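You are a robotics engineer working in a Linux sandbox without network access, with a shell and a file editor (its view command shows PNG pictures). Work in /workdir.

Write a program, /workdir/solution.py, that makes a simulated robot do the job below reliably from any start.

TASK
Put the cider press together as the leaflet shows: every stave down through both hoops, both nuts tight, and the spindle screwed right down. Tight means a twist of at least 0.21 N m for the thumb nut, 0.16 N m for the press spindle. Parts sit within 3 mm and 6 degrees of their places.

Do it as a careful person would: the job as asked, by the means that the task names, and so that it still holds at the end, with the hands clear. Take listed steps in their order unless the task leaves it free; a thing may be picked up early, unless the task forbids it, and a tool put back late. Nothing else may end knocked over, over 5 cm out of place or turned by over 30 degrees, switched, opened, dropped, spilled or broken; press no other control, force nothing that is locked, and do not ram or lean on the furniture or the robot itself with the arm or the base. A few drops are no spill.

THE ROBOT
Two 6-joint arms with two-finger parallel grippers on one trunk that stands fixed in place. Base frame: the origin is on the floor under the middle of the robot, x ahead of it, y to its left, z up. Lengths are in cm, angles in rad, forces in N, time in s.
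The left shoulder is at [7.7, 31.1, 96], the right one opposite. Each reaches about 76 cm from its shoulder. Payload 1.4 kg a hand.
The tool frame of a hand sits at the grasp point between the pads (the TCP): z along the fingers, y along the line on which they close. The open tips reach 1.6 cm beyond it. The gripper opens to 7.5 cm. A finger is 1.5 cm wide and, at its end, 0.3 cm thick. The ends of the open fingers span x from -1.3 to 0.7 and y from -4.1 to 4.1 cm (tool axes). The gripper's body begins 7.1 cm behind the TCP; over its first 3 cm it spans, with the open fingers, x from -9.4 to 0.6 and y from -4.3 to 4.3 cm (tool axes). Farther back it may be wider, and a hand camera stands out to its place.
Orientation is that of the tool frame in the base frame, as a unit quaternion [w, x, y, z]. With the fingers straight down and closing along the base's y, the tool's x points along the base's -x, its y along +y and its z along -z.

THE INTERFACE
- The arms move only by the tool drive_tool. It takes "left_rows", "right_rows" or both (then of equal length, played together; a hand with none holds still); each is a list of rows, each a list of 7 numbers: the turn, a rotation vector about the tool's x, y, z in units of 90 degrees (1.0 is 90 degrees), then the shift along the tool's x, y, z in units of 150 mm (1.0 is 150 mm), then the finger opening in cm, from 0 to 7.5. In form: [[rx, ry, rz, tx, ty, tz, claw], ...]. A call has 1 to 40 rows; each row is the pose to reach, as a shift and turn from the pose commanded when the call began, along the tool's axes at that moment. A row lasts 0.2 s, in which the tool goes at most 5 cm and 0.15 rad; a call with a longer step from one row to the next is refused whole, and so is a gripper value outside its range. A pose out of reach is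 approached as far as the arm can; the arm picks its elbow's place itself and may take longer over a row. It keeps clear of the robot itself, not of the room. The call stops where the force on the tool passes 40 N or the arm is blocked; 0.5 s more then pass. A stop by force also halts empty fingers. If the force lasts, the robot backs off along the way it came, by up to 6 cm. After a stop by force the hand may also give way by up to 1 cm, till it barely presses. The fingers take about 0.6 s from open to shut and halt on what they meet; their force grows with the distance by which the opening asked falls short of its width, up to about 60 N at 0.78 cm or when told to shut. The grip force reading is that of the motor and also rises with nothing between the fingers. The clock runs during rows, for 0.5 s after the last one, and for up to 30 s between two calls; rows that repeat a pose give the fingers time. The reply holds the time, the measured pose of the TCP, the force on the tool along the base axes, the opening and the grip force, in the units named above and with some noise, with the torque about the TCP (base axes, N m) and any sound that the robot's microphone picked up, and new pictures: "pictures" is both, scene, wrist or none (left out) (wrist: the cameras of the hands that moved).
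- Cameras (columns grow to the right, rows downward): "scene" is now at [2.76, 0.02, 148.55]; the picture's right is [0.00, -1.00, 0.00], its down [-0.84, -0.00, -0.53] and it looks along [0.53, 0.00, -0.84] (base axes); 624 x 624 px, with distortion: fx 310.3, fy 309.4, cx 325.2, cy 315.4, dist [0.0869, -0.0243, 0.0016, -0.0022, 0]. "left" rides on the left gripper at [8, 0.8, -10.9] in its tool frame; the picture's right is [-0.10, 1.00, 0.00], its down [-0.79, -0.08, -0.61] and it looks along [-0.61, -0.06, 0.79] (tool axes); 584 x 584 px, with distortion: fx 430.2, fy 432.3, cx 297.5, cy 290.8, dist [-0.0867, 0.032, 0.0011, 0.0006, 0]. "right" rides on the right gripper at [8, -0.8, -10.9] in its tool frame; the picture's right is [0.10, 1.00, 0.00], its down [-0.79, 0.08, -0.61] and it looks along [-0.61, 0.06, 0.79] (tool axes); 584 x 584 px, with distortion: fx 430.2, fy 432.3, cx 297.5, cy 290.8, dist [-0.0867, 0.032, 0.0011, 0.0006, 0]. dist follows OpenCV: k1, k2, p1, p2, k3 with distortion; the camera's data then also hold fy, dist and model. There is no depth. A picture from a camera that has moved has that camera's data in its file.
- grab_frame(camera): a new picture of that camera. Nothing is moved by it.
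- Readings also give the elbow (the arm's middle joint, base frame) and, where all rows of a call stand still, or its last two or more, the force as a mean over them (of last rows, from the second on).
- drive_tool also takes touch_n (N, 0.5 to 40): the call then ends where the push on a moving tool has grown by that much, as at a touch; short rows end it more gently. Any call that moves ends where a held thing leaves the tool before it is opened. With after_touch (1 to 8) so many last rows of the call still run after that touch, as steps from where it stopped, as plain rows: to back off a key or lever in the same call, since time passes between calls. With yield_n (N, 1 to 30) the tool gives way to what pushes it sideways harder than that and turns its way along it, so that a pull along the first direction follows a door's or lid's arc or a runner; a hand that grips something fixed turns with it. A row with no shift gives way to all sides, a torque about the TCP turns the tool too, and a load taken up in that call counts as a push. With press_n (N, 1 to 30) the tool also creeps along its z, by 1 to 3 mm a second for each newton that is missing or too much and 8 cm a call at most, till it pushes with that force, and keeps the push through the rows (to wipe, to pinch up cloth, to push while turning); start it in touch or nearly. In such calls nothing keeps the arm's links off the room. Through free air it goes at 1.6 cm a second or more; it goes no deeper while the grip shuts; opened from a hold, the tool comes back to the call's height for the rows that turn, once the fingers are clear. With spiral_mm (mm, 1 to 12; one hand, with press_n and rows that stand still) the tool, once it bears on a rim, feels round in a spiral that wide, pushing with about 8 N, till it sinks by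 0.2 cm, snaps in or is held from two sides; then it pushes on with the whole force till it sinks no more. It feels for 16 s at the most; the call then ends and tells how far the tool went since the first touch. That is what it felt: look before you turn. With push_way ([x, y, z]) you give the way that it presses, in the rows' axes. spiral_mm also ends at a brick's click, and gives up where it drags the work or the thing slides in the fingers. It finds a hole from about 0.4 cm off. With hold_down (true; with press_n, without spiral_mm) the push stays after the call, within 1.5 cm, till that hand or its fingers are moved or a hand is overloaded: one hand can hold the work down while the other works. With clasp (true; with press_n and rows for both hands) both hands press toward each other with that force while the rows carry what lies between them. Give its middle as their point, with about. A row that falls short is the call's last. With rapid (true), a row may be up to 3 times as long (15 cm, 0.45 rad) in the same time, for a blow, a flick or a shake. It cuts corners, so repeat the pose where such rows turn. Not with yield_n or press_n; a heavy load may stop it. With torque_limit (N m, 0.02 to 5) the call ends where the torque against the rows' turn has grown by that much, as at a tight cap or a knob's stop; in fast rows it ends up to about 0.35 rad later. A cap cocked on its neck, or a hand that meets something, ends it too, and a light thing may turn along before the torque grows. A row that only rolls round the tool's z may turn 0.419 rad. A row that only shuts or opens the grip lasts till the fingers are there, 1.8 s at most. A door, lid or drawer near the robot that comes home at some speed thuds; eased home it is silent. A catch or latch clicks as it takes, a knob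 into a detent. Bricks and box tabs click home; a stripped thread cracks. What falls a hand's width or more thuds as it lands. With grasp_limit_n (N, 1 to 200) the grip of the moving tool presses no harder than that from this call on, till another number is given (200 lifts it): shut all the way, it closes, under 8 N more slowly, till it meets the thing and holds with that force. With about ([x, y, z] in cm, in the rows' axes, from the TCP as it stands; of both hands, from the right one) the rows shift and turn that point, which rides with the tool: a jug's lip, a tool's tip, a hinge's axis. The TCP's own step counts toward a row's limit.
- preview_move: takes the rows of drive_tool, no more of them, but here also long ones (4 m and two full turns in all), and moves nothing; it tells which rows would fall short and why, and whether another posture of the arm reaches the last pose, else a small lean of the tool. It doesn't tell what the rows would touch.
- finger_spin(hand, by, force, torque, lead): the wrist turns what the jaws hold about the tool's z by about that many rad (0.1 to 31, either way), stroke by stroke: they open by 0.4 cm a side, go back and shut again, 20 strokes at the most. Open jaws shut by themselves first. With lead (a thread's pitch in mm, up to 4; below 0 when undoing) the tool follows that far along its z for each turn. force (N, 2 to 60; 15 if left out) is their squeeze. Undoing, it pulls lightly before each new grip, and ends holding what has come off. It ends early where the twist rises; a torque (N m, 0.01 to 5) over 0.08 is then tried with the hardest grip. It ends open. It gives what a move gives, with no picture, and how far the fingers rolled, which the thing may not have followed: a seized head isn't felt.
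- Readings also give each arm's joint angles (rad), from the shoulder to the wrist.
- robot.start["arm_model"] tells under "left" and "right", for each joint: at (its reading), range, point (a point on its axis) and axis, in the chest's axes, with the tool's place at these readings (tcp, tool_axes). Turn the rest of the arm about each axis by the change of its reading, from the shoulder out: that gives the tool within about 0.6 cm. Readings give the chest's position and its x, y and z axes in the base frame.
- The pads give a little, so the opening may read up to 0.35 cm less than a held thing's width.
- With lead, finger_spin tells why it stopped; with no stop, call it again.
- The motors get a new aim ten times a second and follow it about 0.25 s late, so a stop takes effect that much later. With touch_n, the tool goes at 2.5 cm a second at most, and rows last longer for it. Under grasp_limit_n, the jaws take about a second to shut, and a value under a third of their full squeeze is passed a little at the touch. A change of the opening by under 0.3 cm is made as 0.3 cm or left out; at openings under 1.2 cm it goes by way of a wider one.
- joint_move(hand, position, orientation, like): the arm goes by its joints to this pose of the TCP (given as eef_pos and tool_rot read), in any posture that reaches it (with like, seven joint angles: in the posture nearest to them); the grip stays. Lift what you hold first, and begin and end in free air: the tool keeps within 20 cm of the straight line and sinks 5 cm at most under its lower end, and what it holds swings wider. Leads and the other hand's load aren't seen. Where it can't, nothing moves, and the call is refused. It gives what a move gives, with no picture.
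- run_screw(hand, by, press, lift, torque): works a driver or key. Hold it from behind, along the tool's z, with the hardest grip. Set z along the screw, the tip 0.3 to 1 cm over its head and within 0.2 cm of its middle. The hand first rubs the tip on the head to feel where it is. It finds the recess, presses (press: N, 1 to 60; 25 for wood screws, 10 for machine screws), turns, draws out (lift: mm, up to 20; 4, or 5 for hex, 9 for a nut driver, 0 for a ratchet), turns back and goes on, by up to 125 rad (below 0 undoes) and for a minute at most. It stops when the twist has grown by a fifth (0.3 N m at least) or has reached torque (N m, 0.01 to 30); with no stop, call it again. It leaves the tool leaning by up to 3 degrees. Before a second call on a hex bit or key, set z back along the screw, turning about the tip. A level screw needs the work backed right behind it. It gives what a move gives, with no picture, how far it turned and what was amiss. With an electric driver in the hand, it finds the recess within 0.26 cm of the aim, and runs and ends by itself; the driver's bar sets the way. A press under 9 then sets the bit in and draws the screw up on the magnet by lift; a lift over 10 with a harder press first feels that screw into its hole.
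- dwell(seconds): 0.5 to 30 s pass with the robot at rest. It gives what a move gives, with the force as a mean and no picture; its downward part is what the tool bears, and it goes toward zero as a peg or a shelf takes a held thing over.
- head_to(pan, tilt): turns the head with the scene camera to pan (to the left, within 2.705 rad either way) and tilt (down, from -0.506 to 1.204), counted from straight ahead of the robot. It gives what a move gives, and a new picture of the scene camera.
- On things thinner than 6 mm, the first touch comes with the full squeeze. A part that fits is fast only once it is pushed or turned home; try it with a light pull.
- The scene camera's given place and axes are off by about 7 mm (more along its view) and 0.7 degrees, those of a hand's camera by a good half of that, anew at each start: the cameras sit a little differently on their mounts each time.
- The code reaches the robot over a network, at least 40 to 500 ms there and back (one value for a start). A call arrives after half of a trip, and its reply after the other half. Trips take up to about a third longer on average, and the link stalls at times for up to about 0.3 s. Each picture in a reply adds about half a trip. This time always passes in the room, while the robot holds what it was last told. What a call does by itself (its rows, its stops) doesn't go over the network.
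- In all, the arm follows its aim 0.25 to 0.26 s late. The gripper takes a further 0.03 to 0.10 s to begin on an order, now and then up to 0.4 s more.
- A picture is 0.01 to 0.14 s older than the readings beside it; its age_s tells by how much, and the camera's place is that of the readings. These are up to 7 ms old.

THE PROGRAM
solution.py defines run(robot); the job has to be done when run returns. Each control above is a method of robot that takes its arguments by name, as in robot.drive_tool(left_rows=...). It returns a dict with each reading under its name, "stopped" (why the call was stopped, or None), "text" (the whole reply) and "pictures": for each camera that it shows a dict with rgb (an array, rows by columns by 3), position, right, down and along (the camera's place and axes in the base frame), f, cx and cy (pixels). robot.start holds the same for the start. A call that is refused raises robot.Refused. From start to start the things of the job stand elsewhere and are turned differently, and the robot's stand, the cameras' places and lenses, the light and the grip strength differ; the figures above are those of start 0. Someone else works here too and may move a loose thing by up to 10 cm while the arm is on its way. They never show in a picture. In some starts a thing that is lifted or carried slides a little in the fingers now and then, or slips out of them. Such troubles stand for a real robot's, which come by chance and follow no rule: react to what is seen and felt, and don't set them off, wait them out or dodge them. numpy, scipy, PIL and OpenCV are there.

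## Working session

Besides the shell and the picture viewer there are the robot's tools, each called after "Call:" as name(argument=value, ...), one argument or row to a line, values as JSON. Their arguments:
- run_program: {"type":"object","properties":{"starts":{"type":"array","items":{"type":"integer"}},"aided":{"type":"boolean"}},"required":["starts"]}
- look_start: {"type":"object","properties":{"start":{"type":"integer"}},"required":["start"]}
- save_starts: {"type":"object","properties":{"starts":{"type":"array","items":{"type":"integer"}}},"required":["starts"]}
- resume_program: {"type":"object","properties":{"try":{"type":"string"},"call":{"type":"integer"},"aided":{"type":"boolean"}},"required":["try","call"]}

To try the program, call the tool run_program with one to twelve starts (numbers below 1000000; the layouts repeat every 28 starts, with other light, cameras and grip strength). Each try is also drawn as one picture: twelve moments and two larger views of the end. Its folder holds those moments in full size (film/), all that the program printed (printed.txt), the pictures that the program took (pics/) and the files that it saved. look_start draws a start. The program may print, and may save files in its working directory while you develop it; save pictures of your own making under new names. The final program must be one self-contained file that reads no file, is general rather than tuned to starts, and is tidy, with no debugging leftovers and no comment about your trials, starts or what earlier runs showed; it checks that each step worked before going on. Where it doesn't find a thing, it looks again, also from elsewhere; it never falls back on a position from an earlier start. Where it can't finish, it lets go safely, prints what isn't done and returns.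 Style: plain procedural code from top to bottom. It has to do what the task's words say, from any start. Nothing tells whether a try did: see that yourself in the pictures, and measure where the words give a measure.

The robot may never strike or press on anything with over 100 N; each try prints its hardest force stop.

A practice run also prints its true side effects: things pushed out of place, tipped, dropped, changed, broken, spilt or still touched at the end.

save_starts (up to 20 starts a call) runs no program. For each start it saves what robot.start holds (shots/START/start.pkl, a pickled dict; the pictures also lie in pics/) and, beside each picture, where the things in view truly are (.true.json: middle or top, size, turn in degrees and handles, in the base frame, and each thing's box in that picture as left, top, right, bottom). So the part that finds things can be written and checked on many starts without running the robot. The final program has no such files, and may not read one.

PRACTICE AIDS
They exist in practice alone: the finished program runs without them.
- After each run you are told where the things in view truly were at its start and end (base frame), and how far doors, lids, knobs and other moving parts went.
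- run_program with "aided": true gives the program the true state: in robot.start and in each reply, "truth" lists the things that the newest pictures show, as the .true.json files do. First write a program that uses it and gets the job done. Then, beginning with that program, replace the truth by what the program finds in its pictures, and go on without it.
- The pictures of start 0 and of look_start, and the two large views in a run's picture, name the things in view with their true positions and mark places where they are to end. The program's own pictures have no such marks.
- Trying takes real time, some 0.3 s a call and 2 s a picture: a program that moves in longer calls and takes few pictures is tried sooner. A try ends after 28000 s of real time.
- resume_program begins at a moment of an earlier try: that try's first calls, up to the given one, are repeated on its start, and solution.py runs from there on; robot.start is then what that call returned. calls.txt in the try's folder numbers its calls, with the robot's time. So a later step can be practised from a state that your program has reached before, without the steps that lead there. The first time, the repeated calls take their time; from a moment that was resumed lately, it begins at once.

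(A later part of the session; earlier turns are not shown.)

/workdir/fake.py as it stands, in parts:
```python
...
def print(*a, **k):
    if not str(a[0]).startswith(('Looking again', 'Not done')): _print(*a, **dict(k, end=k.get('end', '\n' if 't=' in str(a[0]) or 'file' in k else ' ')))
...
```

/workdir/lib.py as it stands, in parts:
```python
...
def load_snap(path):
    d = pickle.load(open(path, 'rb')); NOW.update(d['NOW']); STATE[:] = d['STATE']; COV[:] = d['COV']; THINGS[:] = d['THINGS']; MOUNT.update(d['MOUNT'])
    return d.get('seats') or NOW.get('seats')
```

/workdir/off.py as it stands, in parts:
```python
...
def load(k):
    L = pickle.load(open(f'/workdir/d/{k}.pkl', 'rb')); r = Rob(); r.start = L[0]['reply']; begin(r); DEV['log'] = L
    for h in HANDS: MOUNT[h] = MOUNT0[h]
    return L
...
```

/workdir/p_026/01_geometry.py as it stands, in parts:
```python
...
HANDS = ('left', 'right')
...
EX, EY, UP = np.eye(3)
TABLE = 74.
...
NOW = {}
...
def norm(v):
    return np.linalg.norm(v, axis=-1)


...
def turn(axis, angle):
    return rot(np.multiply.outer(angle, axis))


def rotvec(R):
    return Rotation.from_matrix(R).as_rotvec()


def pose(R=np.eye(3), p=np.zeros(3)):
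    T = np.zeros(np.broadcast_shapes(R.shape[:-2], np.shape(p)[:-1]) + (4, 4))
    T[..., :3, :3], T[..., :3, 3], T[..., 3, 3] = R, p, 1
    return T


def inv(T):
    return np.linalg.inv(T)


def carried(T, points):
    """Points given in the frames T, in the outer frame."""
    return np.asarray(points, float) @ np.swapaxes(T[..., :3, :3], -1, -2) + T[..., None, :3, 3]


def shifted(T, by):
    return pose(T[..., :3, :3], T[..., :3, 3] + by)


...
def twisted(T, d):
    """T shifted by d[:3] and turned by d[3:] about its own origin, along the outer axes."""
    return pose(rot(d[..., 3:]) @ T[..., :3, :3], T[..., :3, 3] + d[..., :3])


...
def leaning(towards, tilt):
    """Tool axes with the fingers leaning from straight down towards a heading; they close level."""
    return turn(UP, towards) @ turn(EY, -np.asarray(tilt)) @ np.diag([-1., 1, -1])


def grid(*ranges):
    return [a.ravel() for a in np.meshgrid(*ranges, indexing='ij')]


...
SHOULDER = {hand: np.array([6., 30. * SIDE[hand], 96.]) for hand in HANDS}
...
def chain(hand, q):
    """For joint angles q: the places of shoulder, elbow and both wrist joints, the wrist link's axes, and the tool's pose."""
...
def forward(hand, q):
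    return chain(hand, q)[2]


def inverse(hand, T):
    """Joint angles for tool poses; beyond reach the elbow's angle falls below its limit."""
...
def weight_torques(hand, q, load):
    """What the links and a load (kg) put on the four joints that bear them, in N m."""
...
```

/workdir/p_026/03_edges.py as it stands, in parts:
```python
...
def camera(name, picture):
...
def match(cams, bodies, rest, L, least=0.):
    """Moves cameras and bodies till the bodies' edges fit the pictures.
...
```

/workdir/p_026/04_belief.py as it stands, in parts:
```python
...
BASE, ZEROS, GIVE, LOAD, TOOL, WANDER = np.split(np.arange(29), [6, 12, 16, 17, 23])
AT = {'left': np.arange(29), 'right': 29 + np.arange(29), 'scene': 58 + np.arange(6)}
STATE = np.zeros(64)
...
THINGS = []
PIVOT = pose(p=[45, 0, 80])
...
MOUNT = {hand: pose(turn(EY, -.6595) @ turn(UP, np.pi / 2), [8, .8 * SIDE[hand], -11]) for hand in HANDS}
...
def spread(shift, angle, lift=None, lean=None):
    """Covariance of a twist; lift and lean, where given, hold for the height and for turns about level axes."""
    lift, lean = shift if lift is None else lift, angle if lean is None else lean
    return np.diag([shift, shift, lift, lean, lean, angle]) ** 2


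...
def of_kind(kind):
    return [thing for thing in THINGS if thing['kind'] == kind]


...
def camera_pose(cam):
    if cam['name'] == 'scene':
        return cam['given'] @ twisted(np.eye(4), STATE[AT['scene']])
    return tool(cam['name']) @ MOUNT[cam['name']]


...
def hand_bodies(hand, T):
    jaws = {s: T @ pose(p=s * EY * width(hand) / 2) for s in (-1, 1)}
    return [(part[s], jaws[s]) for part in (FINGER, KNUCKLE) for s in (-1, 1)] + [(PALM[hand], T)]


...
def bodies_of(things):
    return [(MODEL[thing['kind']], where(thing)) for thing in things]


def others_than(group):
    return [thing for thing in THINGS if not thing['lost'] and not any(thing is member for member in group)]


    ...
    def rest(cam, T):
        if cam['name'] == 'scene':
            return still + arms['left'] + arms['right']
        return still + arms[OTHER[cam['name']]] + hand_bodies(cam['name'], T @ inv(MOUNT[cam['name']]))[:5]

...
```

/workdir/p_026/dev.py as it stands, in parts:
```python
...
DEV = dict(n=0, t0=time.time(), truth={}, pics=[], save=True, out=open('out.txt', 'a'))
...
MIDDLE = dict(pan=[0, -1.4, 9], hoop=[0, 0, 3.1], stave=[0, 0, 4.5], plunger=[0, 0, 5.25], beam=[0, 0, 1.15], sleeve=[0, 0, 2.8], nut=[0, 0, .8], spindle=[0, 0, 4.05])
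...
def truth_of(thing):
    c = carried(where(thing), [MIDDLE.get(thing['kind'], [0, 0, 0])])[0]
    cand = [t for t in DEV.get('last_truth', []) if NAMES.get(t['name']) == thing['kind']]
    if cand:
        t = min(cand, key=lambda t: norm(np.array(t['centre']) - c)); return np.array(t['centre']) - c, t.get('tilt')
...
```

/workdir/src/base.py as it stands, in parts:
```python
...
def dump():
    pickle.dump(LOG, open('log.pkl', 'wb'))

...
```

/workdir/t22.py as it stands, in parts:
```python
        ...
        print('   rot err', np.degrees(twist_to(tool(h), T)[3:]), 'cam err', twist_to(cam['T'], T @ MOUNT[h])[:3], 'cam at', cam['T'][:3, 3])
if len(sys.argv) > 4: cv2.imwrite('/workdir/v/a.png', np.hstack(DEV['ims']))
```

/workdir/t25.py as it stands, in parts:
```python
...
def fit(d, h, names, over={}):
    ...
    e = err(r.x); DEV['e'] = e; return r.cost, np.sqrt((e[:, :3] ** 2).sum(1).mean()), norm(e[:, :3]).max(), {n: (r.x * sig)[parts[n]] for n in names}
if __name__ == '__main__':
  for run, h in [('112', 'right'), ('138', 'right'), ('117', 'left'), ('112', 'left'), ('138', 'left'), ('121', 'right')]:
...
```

Call:
run_program(
  starts=[112,117,121,140],
  aided=true,
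)

```text
start 112: the program ran to its end; ended at 322 s after 183 calls; force stops 0; side effects: none; picture: runs/028_start112/film.png
truly, at the start (base frame, cm): press pan middle [66.3, -6.1, 83.0], turned -86.0 degrees; hoop frame middle [70.4, -37.1, 77.1], turned 87.0 degrees; stave middle [47.2, 31.9, 79.1], turned -83.0 degrees; stave middle [47.7, 27.3, 79.1], turned -83.0 degrees; stave middle [48.3, 22.7, 79.1], turned -83.0 degrees; stave middle [48.8, 18.2, 79.1], turned -83.0 degrees; stave middle [49.3, 13.6, 79.1], turned -83.0 degrees; stave middle [52.3, 32.5, 79.1], turned -83.0 degrees; stave middle [52.9, 27.9, 79.1], turned -83.0 degrees; stave middle [53.4, 23.4, 79.1], turned -83.0 degrees; stave middle [54.0, 18.8, 79.1], turned -83.0 degrees; stave middle [54.5, 14.2, 79.1], turned -83.0 degrees; wooden plunger middle [44.4, -12.8, 79.2], turned -105.0 degrees; crossbeam middle [72.3, 31.3, 75.1], turned -80.0 degrees; spacer sleeve middle [62.3, -24.0, 76.8], turned -54.0 degrees; spacer sleeve middle [49.2, -51.3, 76.8], turned 119.0 degrees
truly, at the end (base frame, cm): press pan middle [66.3, -6.1, 83.0], turned -86.0 degrees; hoop frame middle [70.4, -37.1, 77.1], turned 87.0 degrees; stave middle [47.2, 31.9, 79.1], turned -83.0 degrees; stave middle [47.7, 27.3, 79.1], turned -83.0 degrees; stave middle [48.3, 22.7, 79.1], turned -83.0 degrees; stave middle [48.8, 18.2, 79.1], turned -83.0 degrees; stave middle [49.3, 13.6, 79.1], turned -83.0 degrees; stave middle [52.3, 32.5, 79.1], turned -83.0 degrees; stave middle [52.9, 27.9, 79.1], turned -83.0 degrees; stave middle [53.4, 23.4, 79.1], turned -83.0 degrees; stave middle [54.0, 18.8, 79.1], turned -83.0 degrees; stave middle [54.5, 14.2, 79.1], turned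 -83.0 degrees; wooden plunger middle [44.4, -12.8, 79.2], turned -105.0 degrees; crossbeam middle [72.3, 31.3, 75.1], turned -80.0 degrees; spacer sleeve middle [62.3, -24.0, 76.8], turned -54.0 degrees; spacer sleeve middle [49.2, -51.3, 76.8], turned 119.0 degrees
75

start 117: the program ran to its end; ended at 312 s after 203 calls; force stops 0; side effects: none; picture: runs/028_start117/film.png
truly, at the start (base frame, cm): press pan middle [56.4, -4.0, 83.0], turned -94.0 degrees; hoop frame middle [58.0, -34.1, 77.1], turned -82.0 degrees; stave middle [46.5, 38.1, 79.1], turned -101.0 degrees; stave middle [45.7, 33.6, 79.1], turned -101.0 degrees; stave middle [44.8, 29.1, 79.1], turned -101.0 degrees; stave middle [44.0, 24.5, 79.1], turned -101.0 degrees; stave middle [43.1, 20.0, 79.1], turned -101.0 degrees; stave middle [51.6, 37.2, 79.1], turned -101.0 degrees; stave middle [50.8, 32.6, 79.1], turned -101.0 degrees; stave middle [49.9, 28.1, 79.1], turned -101.0 degrees; stave middle [49.1, 23.6, 79.1], turned -101.0 degrees; stave middle [48.2, 19.1, 79.1], turned -101.0 degrees; wooden plunger middle [37.8, -10.8, 79.2], turned -138.0 degrees; crossbeam middle [68.3, 30.0, 75.1], turned -44.0 degrees; spacer sleeve middle [40.3, -21.6, 76.8], turned 114.0 degrees; spacer sleeve middle [46.7, -26.3, 76.8], turned 145.0 degrees
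truly, at the end (base frame, cm): press pan middle [56.4, -4.0, 83.0], turned -94.0 degrees; hoop frame middle [58.0, -34.1, 77.1], turned -82.0 degrees; stave middle [46.5, 38.1, 79.1], turned -101.0 degrees; stave middle [45.7, 33.6, 79.1], turned -101.0 degrees; stave middle [44.8, 29.1, 79.1], turned -101.0 degrees; stave middle [44.0, 24.5, 79.1], turned -101.0 degrees; stave middle [43.1, 20.0, 79.1], turned -101.0 degrees; stave middle [51.6, 37.2, 79.1], turned -101.0 degrees; stave middle [50.8, 32.6, 79.1], turned -101.0 degrees; stave middle [49.9, 28.1, 79.1], turned -101.0 degrees; stave middle [49.1, 23.6, 79.1], turned -101.0 degrees; stave middle [48.2, 19.1, 79.1], turned -101.0 degrees; wooden plunger middle [37.8, -10.8, 79.2], turned -138.0 degrees; crossbeam middle [68.3, 30.0, 75.1], turned -44.0 degrees; spacer sleeve middle [40.3, -21.6, 76.8], turned 114.0 degrees; spacer sleeve middle [46.7, -26.3, 76.8], turned 145.0 degrees
84

start 121: the program ran to its end; ended at 335 s after 201 calls; force stops 0; side effects: none; picture: runs/028_start121/film.png
truly, at the start (base frame, cm): press pan middle [63.9, 3.1, 83.0], turned -89.0 degrees; hoop frame middle [78.5, -29.5, 77.1], turned -111.0 degrees; stave middle [50.1, 41.2, 79.1], turned -100.0 degrees; stave middle [49.3, 36.7, 79.1], turned -100.0 degrees; stave middle [48.6, 32.1, 79.1], turned -100.0 degrees; stave middle [47.8, 27.6, 79.1], turned -100.0 degrees; stave middle [47.0, 23.1, 79.1], turned -100.0 degrees; stave middle [55.2, 40.3, 79.1], turned -100.0 degrees; stave middle [54.5, 35.8, 79.1], turned -100.0 degrees; stave middle [53.7, 31.3, 79.1], turned -100.0 degrees; stave middle [52.9, 26.7, 79.1], turned -100.0 degrees; stave middle [52.2, 22.2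, 79.1], turned -100.0 degrees; wooden plunger middle [48.4, 4.9, 79.2], turned 8.0 degrees; crossbeam middle [63.7, 26.9, 75.1], turned 99.0 degrees; spacer sleeve middle [63.6, -33.4, 76.8], turned 58.0 degrees; spacer sleeve middle [47.4, -10.6, 76.8], turned 103.0 degrees
truly, at the end (base frame, cm): press pan middle [63.9, 3.1, 83.0], turned -89.0 degrees; hoop frame middle [78.5, -29.5, 77.1], turned -111.0 degrees; stave middle [50.1, 41.2, 79.1], turned -100.0 degrees; stave middle [49.3, 36.7, 79.1], turned -100.0 degrees; stave middle [48.6, 32.1, 79.1], turned -100.0 degrees; stave middle [47.8, 27.6, 79.1], turned -100.0 degrees; stave middle [47.0, 23.1, 79.1], turned -100.0 degrees; stave middle [55.2, 40.3, 79.1], turned -100.0 degrees; stave middle [54.5, 35.8, 79.1], turned -100.0 degrees; stave middle [53.7, 31.3, 79.1], turned -100.0 degrees; stave middle [52.9, 26.7, 79.1], turned -100.0 degrees; stave middle [52.2, 22.2, 79.1], turned -100.0 degrees; wooden plunger middle [48.4, 4.9, 79.2], turned 8.0 degrees; crossbeam middle [63.7, 26.9, 75.1], turned 99.0 degrees; spacer sleeve middle [63.6, -33.4, 76.8], turned 58.0 degrees; spacer sleeve middle [47.4, -10.6, 76.8], turned 103.0 degrees
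84

start 140: the program ran to its end; ended at 309 s after 198 calls; force stops 0; side effects: none; picture: runs/028_start140/film.png
truly, at the start (base frame, cm): press pan middle [66.3, -6.1, 83.0], turned -86.0 degrees; stave middle [47.2, 31.9, 79.1], turned -83.0 degrees; stave middle [47.7, 27.3, 79.1], turned -83.0 degrees; stave middle [48.3, 22.7, 79.1], turned -83.0 degrees; stave middle [48.8, 18.2, 79.1], turned -83.0 degrees; stave middle [49.3, 13.6, 79.1], turned -83.0 degrees; stave middle [52.3, 32.5, 79.1], turned -83.0 degrees; stave middle [52.9, 27.9, 79.1], turned -83.0 degrees; stave middle [53.4, 23.4, 79.1], turned -83.0 degrees; stave middle [54.0, 18.8, 79.1], turned -83.0 degrees; stave middle [54.5, 14.2, 79.1], turned -83.0 degrees; wooden plunger middle [44.4, -12.8, 79.2], turned -105.0 degrees; crossbeam middle [72.3, 31.3, 75.1], turned -80.0 degrees; spacer sleeve middle [62.3, -24.0, 76.8], turned -54.0 degrees; spacer sleeve middle [49.2, -51.3, 76.8], turned 119.0 degrees; thumb nut middle [54.3, -23.0, 74.8], turned 173.0 degrees
truly, at the end (base frame, cm): press pan middle [66.3, -6.1, 83.0], turned -86.0 degrees; hoop frame middle [70.4, -37.1, 77.1], turned 87.0 degrees; stave middle [47.2, 31.9, 79.1], turned -83.0 degrees; stave middle [47.7, 27.3, 79.1], turned -83.0 degrees; stave middle [48.3, 22.7, 79.1], turned -83.0 degrees; stave middle [48.8, 18.2, 79.1], turned -83.0 degrees; stave middle [49.3, 13.6, 79.1], turned -83.0 degrees; stave middle [52.3, 32.5, 79.1], turned -83.0 degrees; stave middle [52.9, 27.9, 79.1], turned -83.0 degrees; stave middle [53.4, 23.4, 79.1], turned -83.0 degrees; stave middle [54.0, 18.8, 79.1], turned -83.0 degrees; stave middle [54.5, 14.2, 79.1], turned -83.0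 degrees; wooden plunger middle [44.4, -12.8, 79.2], turned -105.0 degrees; crossbeam middle [72.3, 31.3, 75.1], turned -80.0 degrees; spacer sleeve middle [62.3, -24.0, 76.8], turned -54.0 degrees; spacer sleeve middle [49.2, -51.3, 76.8], turned 119.0 degrees
80
```

```bash
cd /workdir && cat > t30.py <<'E'
exec(open('lib.py').read())
run = sys.argv[1]
load_snap(f'/workdir/runs/028_start{run}/snap_survey.pkl'); L_ = pickle.load(open(f'/workdir/runs/028_start{run}/log.pkl', 'rb'))
tr = {}
for t in L_['truth'] + [t for l in L_['log'] for t in (l['truth'] or [])]: tr[(t['name'], tuple(np.round(t['centre'], 0)))] = t
DEV['last_truth'] = list(tr.values())
pairs = [(t, carried(t['T'], [MIDDLE[t['kind']]])[0], truth_of(t)[0]) for t in THINGS if t['kind'] in ('pan', 'hoop', 'stave', 'plunger', 'beam', 'sleeve') and truth_of(t) and norm(truth_of(t)[0]) < 4]
A = np.array([p for _, p, _ in pairs]); B = A + np.array([d for _, _, d in pairs]); a, b = A - A.mean(0), B - B.mean(0)
yaw = np.arctan2(np.cross(a, b)[:, 2].sum(), (a[:, :2] * b[:, :2]).sum()); G = pose(turn(UP, yaw), B.mean(0) - turn(UP, yaw) @ A.mean(0))
print(run, 'belief->truth', G[:3, 3] + G[:3, :3] @ [55, 0, 77] - [55, 0, 77], np.degrees(yaw).round(2), 'rest', np.abs(carried(G, A) - B).max(0))
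for t in THINGS: t['T'] = G @ t['T']
for (t, _, _), c in zip(pairs, B): t['T'] = shifted(t['T'], c - carried(t['T'], [MIDDLE[t['kind']]])[0])
rack = of_kind('rack')[0]; rack['T'][:2, 3] = np.mean([t['T'][:2, 3] for t in of_kind('stave')], 0); rack['T'][2, 3] = TABLE
group = [t for t, _, _ in pairs] + [rack]; rest = bodies_of(others_than(group)); out = []
for l in L_['log']:
    h = l['hand']; cam = camera(h, l['picture']); NOW['reading'][h] = l['read']; STATE[AT[h][WANDER]] = 0; cam['T'] = G @ camera_pose(cam); NOW['reply'][h + '_gripper_width'] = 7.5
    S = np.sqrt(spread(.6, .02)); L = np.vstack([S] + [np.zeros((6, 6))] * len(group))
    u, told, points, worth = match([cam], bodies_of(group), lambda cam, T: rest + hand_bodies(h, T @ inv(MOUNT[h]))[:5], L)
    w = points @ worth / max(points.sum(), 1)
    if points.sum() > 250 and w > .4: out.append(dict(hand=h, read=l['read'], cam=twisted(cam['T'], S @ u), info=inv(S) @ told @ inv(S), w=w, mount=MOUNT[h], u=S @ u))
pickle.dump(out, open(f'/workdir/d/sweep_{run}.pkl', 'wb')); print(len(out), len(L_['log']))
E
export OMP_NUM_THREADS=1; printf '%s\n' 112 117 121 140 | xargs -P 2 -I{} python t30.py {}
cat > t31.py <<'E'
src = open('t25.py').read().split("if __name__")[0]
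exec(src)
for run in ('112', '117', '121', '140'):
  for h in HANDS:
    d = [o for o in pickle.load(open(f'/workdir/d/sweep_{run}.pkl', 'rb')) if o['hand'] == h]
    q = inverse(h, np.array([o['read'] for o in d])); T = np.array([o['cam'] @ inv(o['mount']) for o in d])
    f = lambda x: forward(h, q + np.r_[x[0], 0, 0, x[1:4]])
    r = least_squares(lambda x: rotvec(T[:, :3, :3] @ np.swapaxes(f(x)[:, :3, :3], 1, 2)).ravel(), np.zeros(4))
    F = f(r.x); B = turn(UP, q[:, 0]); R = np.array([o['read'] for o in d]); bent = q[:, 2] > 1.3
    c, rms, mx, p = fit(d, h, ['base', 'zeros', 'give', 'tool'])
    print(run, h, len(d), np.degrees(r.x).round(1), 'rot rms', np.degrees(np.sqrt((r.fun ** 2).mean())).round(2), 'effect', (F - R)[bent, :3, 3].mean(0).round(1), 'rest bent', (T - F)[bent, :3, 3].mean(0).round(1), (T - F)[bent, :3, 3].std(0).round(1), 'straight', (T - F)[q[:, 2] < .75, :3, 3].mean(0).round(1), 'fit %.2f %.2f' % (rms, mx))
E
python t31.py | sed -E 's/(\.[0-9])0/\1/g; s/ +/ /g'
```

```text
112 belief->truth [0.57 -1.35 0.00] -1.0 rest [0.07 0.11 0.07]
75 75
117 belief->truth [0.73 0.68 0.01] -0.81 rest [0.04 0.05 0.06]
84 84
121 belief->truth [0.26 0.52 -0.01] 0.12 rest [0.16 0.16 0.06]
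80 84
140 belief->truth [-0.05 -1.58 0.04] -1.11 rest [0.12 0.08 0.08]
80 80
112 left 39 [0.5 3.8 1.4 1.4] rot rms 0.21 effect [-1.1 0.4 -0.3] rest bent [1.3 0.1 -0.4] [0.1 0.1 0.2] straight [0.8 0.3 -0.6] fit 0.33 0.92
112 right 36 [-0.0 -5.2 0.3 -1.2] rot rms 0.35 effect [1.5 0.5 1.1] rest bent [-2.5 0.1 0.2] [0.1 0.2 0.3] straight [-1.7 0.0 -0.6] fit 0.58 1.26
117 left 42 [-0.5 5.9 0.5 -4.5] rot rms 0.25 effect [-1.8 0.3 -0.3] rest bent [2.2 0.8 -0.4] [0.1 0.1 0.1] straight [2.0 0.8 -0.4] fit 0.33 0.94
117 right 42 [0.8 1.8 2.9 -1.4] rot rms 0.31 effect [-0.5 -0.3 -0.4] rest bent [0.6 0.3 -0.0] [0.1 0.1 0.1] straight [0.6 0.3 -0.1] fit 0.19 0.43
121 left 40 [0.4 1.3 0.4 -0.6] rot rms 0.25 effect [-0.4 0.2 -0.1] rest bent [0.3 -0.1 -0.1] [0.1 0.1 0.1] straight [0.2 -0.1 -0.3] fit 0.15 0.34
121 right 40 [-0.2 3.4 -0.2 -3.0] rot rms 0.32 effect [-0.7 -0.8 -0.9] rest bent [1.0 0.2 -0.3] [0.1 0.2 0.2] straight [0.8 0.3 -0.5] fit 0.22 0.48
140 left 42 [0.4 3.8 1.4 1.2] rot rms 0.24 effect [-1.2 0.4 -0.3] rest bent [1.3 0.2 -0.3] [0.1 0.1 0.1] straight [0.8 0.4 -0.5] fit 0.29 0.69
140 right 38 [-0.1 -5.2 0.2 -1.5] rot rms 0.34 effect [1.6 0.5 1.0] rest bent [-2.6 0.2 0.2] [0.1 0.1 0.2] straight [-1.7 0.1 -0.6] fit 0.53 1.01
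```

```bash
cd /workdir && cat > t32.py <<'E'
src = open('t25.py').read().split("if __name__")[0]
exec(src)
import matplotlib; matplotlib.use('Agg'); import matplotlib.pyplot as plt
fig, ax = plt.subplots(3, 4, figsize=(15, 8))
for k, (runs, h) in enumerate([(('112', '140'), 'right'), (('112', '140'), 'left'), (('117',), 'left'), (('121',), 'left')]):
    d = [o for run in runs for o in pickle.load(open(f'/workdir/d/sweep_{run}.pkl', 'rb')) if o['hand'] == h]
    q = inverse(h, np.array([o['read'] for o in d])); T = np.array([o['cam'] @ inv(o['mount']) for o in d])
    f = lambda x: forward(h, q + np.r_[x[0], 0, 0, x[1:4]])
    r = least_squares(lambda x: rotvec(T[:, :3, :3] @ np.swapaxes(f(x)[:, :3, :3], 1, 2)).ravel(), np.zeros(4))
    F = f(r.x); B = turn(UP, q[:, 0]); rest = (T - F)[:, :3, 3]; lost = np.einsum('ni,nij->nj', rest - rest[q[:, 2] > 1.3].mean(0), B)
    pitch = np.einsum('ni,ni->n', r.fun.reshape(-1, 3), B[:, :, 1])
    for a, y, name in zip(ax[:, k], (lost[:, 0], lost[:, 2], np.degrees(pitch)), ('radial', 'z', 'pitch deg')):
        s = a.scatter(np.degrees(q[:, 2]), y, c=np.degrees(q[:, 0]), cmap='jet', s=14); a.set_title(f'{runs[0]} {h} {name}'); a.grid()
    plt.colorbar(s, ax=ax[2, k])
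plt.tight_layout(); plt.savefig('/workdir/v/a.png', dpi=80)
E
python t32.py
```

```text
Traceback (most recent call last):
  File "/workdir/t32.py", line 3, in <module>
    import matplotlib; matplotlib.use('Agg'); import matplotlib.pyplot as plt
    ^^^^^^^^^^^^^^^^^
ModuleNotFoundError: No module named 'matplotlib'
```

View /workdir/v/a.png

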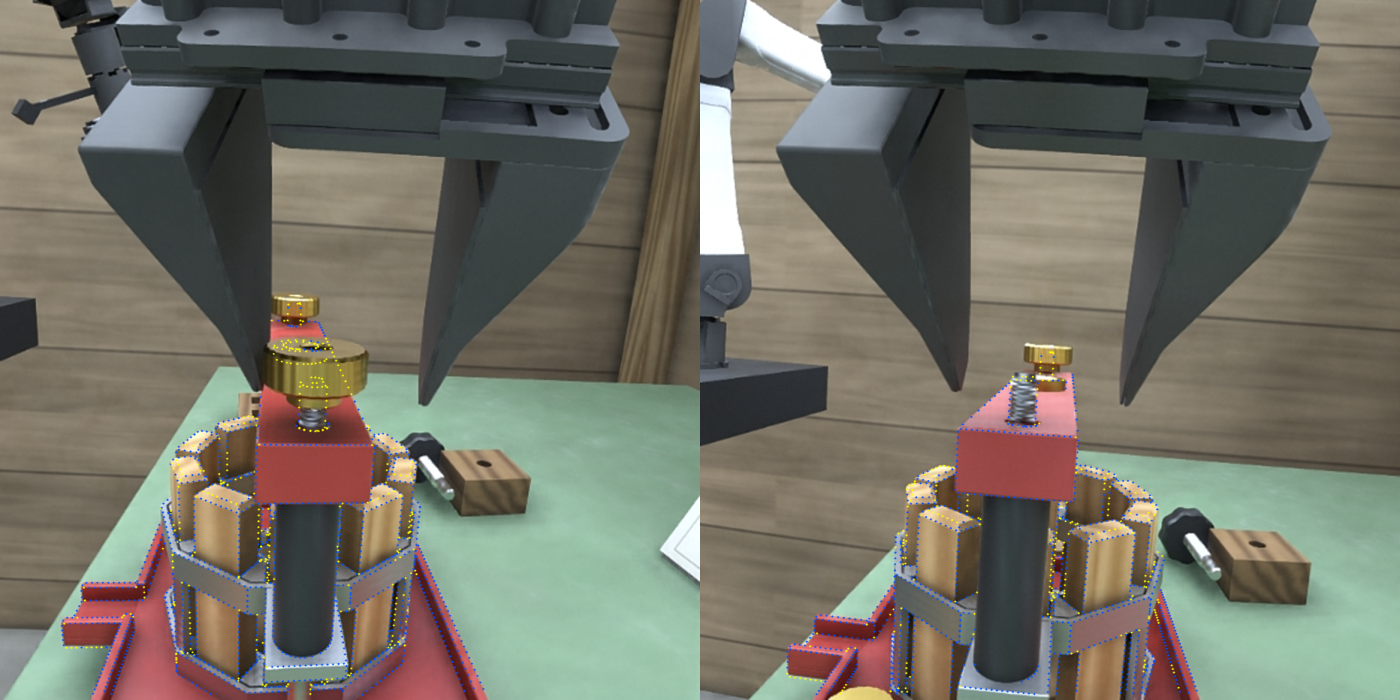

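```bash
cd /workdir && cat > plot.py <<'E'
def scatter(x, y, c, title, xr, yr, size=(330, 230)):
    im = np.full((size[1], size[0], 3), 255, np.uint8); X = lambda v: int((v - xr[0]) / (xr[1] - xr[0]) * size[0]); Y = lambda v: int((yr[1] - v) / (yr[1] - yr[0]) * size[1])
    for v in np.arange(np.ceil(yr[0]), yr[1]): cv2.line(im, (0, Y(v)), (size[0], Y(v)), (200, 200, 200)); cv2.putText(im, '%g' % v, (0, Y(v)), 0, .4, 0)
    for v in np.arange(np.ceil(xr[0] / 20) * 20, xr[1], 20): cv2.line(im, (X(v), 0), (X(v), size[1]), (220, 220, 220)); cv2.putText(im, '%g' % v, (X(v), size[1] - 3), 0, .4, 0)
    col = cv2.applyColorMap(((c - c.min()) / np.ptp(c) * 255).astype(np.uint8)[:, None], cv2.COLORMAP_JET)[:, 0]
    for a, b, k in zip(x, y, col): cv2.circle(im, (X(a), Y(b)), 3, tuple(map(int, k)), -1)
    cv2.putText(im, title, (40, 14), 0, .5, 0); cv2.rectangle(im, (0, 0), size, 0); return im
E
cat > t32.py <<'E'
exec(open('plot.py').read()); exec(open('t25.py').read().split("if __name__")[0]); cols = []
for k, (runs, h) in enumerate([(('112', '140'), 'right'), (('112', '140'), 'left'), (('117',), 'left'), (('121',), 'left')]):
    d = [o for run in runs for o in pickle.load(open(f'/workdir/d/sweep_{run}.pkl', 'rb')) if o['hand'] == h]
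    q = inverse(h, np.array([o['read'] for o in d])); T = np.array([o['cam'] @ inv(o['mount']) for o in d])
    f = lambda x: forward(h, q + np.r_[x[0], 0, 0, x[1:4]])
    r = least_squares(lambda x: rotvec(T[:, :3, :3] @ np.swapaxes(f(x)[:, :3, :3], 1, 2)).ravel(), np.zeros(4))
    F = f(r.x); B = turn(UP, q[:, 0]); rest = (T - F)[:, :3, 3]; lost = np.einsum('ni,nij->nj', rest - rest[q[:, 2] > 1.3].mean(0), B)
    cols.append(np.vstack([scatter(np.degrees(q[:, 2]), y, np.abs(q[:, 0]), f'{runs[0]} {h} {name}', (15, 135), (-2.2, 2.2)) for y, name in zip((lost[:, 0], lost[:, 2]), ('radial', 'z'))]))
cv2.imwrite('/workdir/v/a.png', np.hstack(cols))
E
python t32.py
```

```text
(no output)
```

View /workdir/v/a.png

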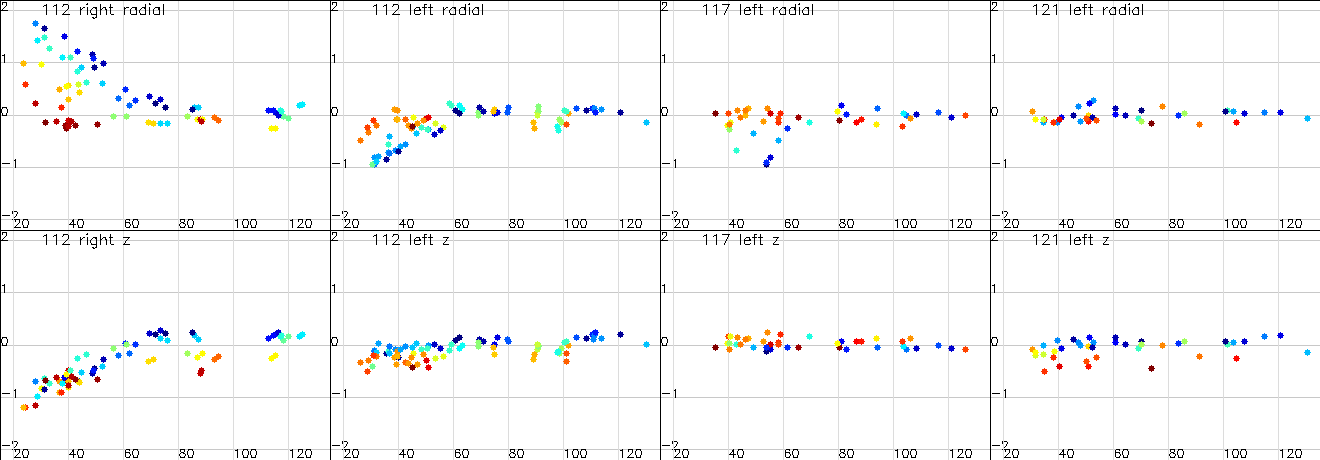

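```bash
cd /workdir && cat > t33.py <<'E'
exec(open('lib.py').read())
from scipy.optimize import least_squares
def jac(h, q):
    points, wrist, T = chain(h, q); y = wrist[..., 1]
    axes = np.stack([0 * y + UP, y, y, y, wrist[..., 0], T[..., :3, 2]], -2); at = np.concatenate([SHOULDER[h] + 0 * points[..., :1, :], points, points[..., 3:, :]], -2)
    return np.concatenate([np.cross(axes, T[..., None, :3, 3] - at), axes], -1)
def comp(h, q, c, lam, w):
    J = jac(h, q) * np.r_[1, 1, 1, w, w, w]
    return (J @ np.linalg.solve(np.swapaxes(J, -1, -2) @ J + lam ** 2 * np.eye(6), np.broadcast_to(np.r_[c, 0, 0, 0], q.shape)[..., None]))[..., 0]
sig = np.r_[[3] * 3, .015, .015, .015, .08, .08, .08, .003, .006, .01, .015, [.1] * 3, [.004] * 3, [.15] * 3, [.003] * 3]
def model_T(h, q, p, lam, w, mode):
    dq = p[3:9] + np.insert(p[9:13] * weight_torques(h, q, 0.), [0, 4], 0, -1)
    k = comp(h, q + dq * (mode > 0), p[:3], lam, w)
    for _ in range(3 * (mode > 1)): k = comp(h, q + dq + k, p[:3], lam, w)
    return twisted(PIVOT, p[19:]) @ inv(PIVOT) @ forward(h, q + dq + k) @ twisted(np.eye(4), p[13:19])
def fit(d, h, lam, w, mode):
    q = inverse(h, np.array([o['read'] for o in d])); C = np.array([o['cam'] for o in d]); M = d[0]['mount']
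    W = np.array([np.linalg.cholesky(inv(inv(o['info'] + np.eye(6)) + spread(.04, .0012))).T for o in d])
    def err(x):
        T = model_T(h, q, x * sig, lam, w, mode) @ M
        return np.c_[C[:, :3, 3] - T[:, :3, 3], rotvec(C[:, :3, :3] @ np.swapaxes(T[:, :3, :3], 1, 2))]
    r = least_squares(lambda x: np.r_[(W @ err(x)[..., None]).ravel(), x], np.zeros(len(sig)), loss='soft_l1', f_scale=2)
    e = err(r.x); return r.cost, np.sqrt((e[:, :3] ** 2).sum(1).mean()), norm(e[:, :3]).max(), r.x * sig
def data(runs, h): return [o for run in runs for o in pickle.load(open(f'/workdir/d/sweep_{run}.pkl', 'rb')) if o['hand'] == h]
if __name__ == '__main__':
  for mode in (0, 1, 2):
    for lam, w in ((2, 100), (3, 100), (4, 100), (5, 100), (3, 30), (4, 30), (3, 15)):
        print(mode, lam, w, ['%.0f %.2f %.2f' % fit(data(r, h), h, lam, w, mode)[:3] for r, h in [(('112',), 'right'), (('112',), 'left'), (('117',), 'left')]])
E
OMP_NUM_THREADS=1 python t33.py
```

```text
0 2 100 ['856 0.57 1.22', '255 0.19 0.39', '315 0.22 0.66']
0 3 100 ['850 0.55 1.17', '264 0.19 0.39', '326 0.22 0.65']
0 4 100 ['844 0.54 1.13', '277 0.20 0.41', '342 0.23 0.65']
0 5 100 ['841 0.53 1.11', '292 0.20 0.42', '356 0.24 0.66']
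0 3 30 ['857 0.56 1.21', '324 0.20 0.43', '376 0.25 0.70']
0 4 30 ['857 0.56 1.20', '343 0.22 0.52', '391 0.27 0.74']
0 3 15 ['866 0.57 1.25', '400 0.29 0.81', '417 0.31 0.89']
1 2 100 ['851 0.57 1.21', '263 0.19 0.40', '355 0.24 0.71']
1 3 100 ['840 0.55 1.14', '272 0.19 0.40', '361 0.24 0.70']
1 4 100 ['832 0.53 1.13', '285 0.20 0.43', '369 0.25 0.70']
1 5 100 ['828 0.52 1.12', '299 0.20 0.44', '376 0.25 0.70']
1 3 30 ['854 0.56 1.20', '324 0.21 0.46', '388 0.27 0.74']
1 4 30 ['855 0.56 1.19', '342 0.22 0.54', '398 0.28 0.76']
1 3 15 ['867 0.58 1.25', '398 0.29 0.81', '419 0.31 0.89']
2 2 100 ['826 0.51 1.07', '303 0.24 0.55', '408 0.32 0.92']
2 3 100 ['828 0.51 1.07', '261 0.21 0.51', '380 0.29 0.78']
2 4 100 ['828 0.51 1.07', '267 0.20 0.49', '367 0.25 0.64']
2 5 100 ['829 0.51 1.07', '287 0.20 0.46', '371 0.24 0.66']
2 3 30 ['848 0.54 1.14', '353 0.24 0.61', '401 0.29 0.81']
2 4 30 ['852 0.55 1.17', '351 0.23 0.60', '400 0.28 0.77']
2 3 15 ['865 0.57 1.24', '401 0.30 0.83', '420 0.31 0.89']
```

```bash
cd /workdir; ls; wc p/0*.py
```

```text
ba0.py
ba1.py
ba2.py
ba3.py
ba4.py
ba_cams.pkl
ba_state.pkl
crop.py
d
d_bak
ed.py
ev.sh
f
fake.py
fb.pkl
fb.py
fk.sh
lib.py
map.py
mk.sh
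mont.py
montage.py
off.py
ov.py
p
p_023
p_026
pics
plot.py
runs
shots
solution.py
src
start0
t1.py
t10.py
t11.py
t12.py
t2.py
t20.py
t21.py
t22.py
t23.py
t24.py
t25.py
t26.py
t27.py
t28.py
t29.py
t3.py
t30.py
t31.py
t32.py
t33.py
t4.py
t5.py
t6.py
t7.py
t8.py
t9.py
v
v1.py
wstat.py
   168    811   5545 p/01_geometry.py
   167   1453   9153 p/02_shapes.py
   198   1710  11400 p/03_edges.py
   279   1359  10616 p/04_belief.py
   237   1452  11747 p/05_moves.py
   237   1840  13892 p/06_find.py
   196   1396  10716 p/07_plan.py
   141    819   6657 p/07b_look.py
   253   1402  11821 p/08_work.py
   100    618   4991 p/09_screw.py
   158   1109   8653 p/09b_pan.py
    76    331   2984 p/09c_run.py
  2210  14300 108175 total
```

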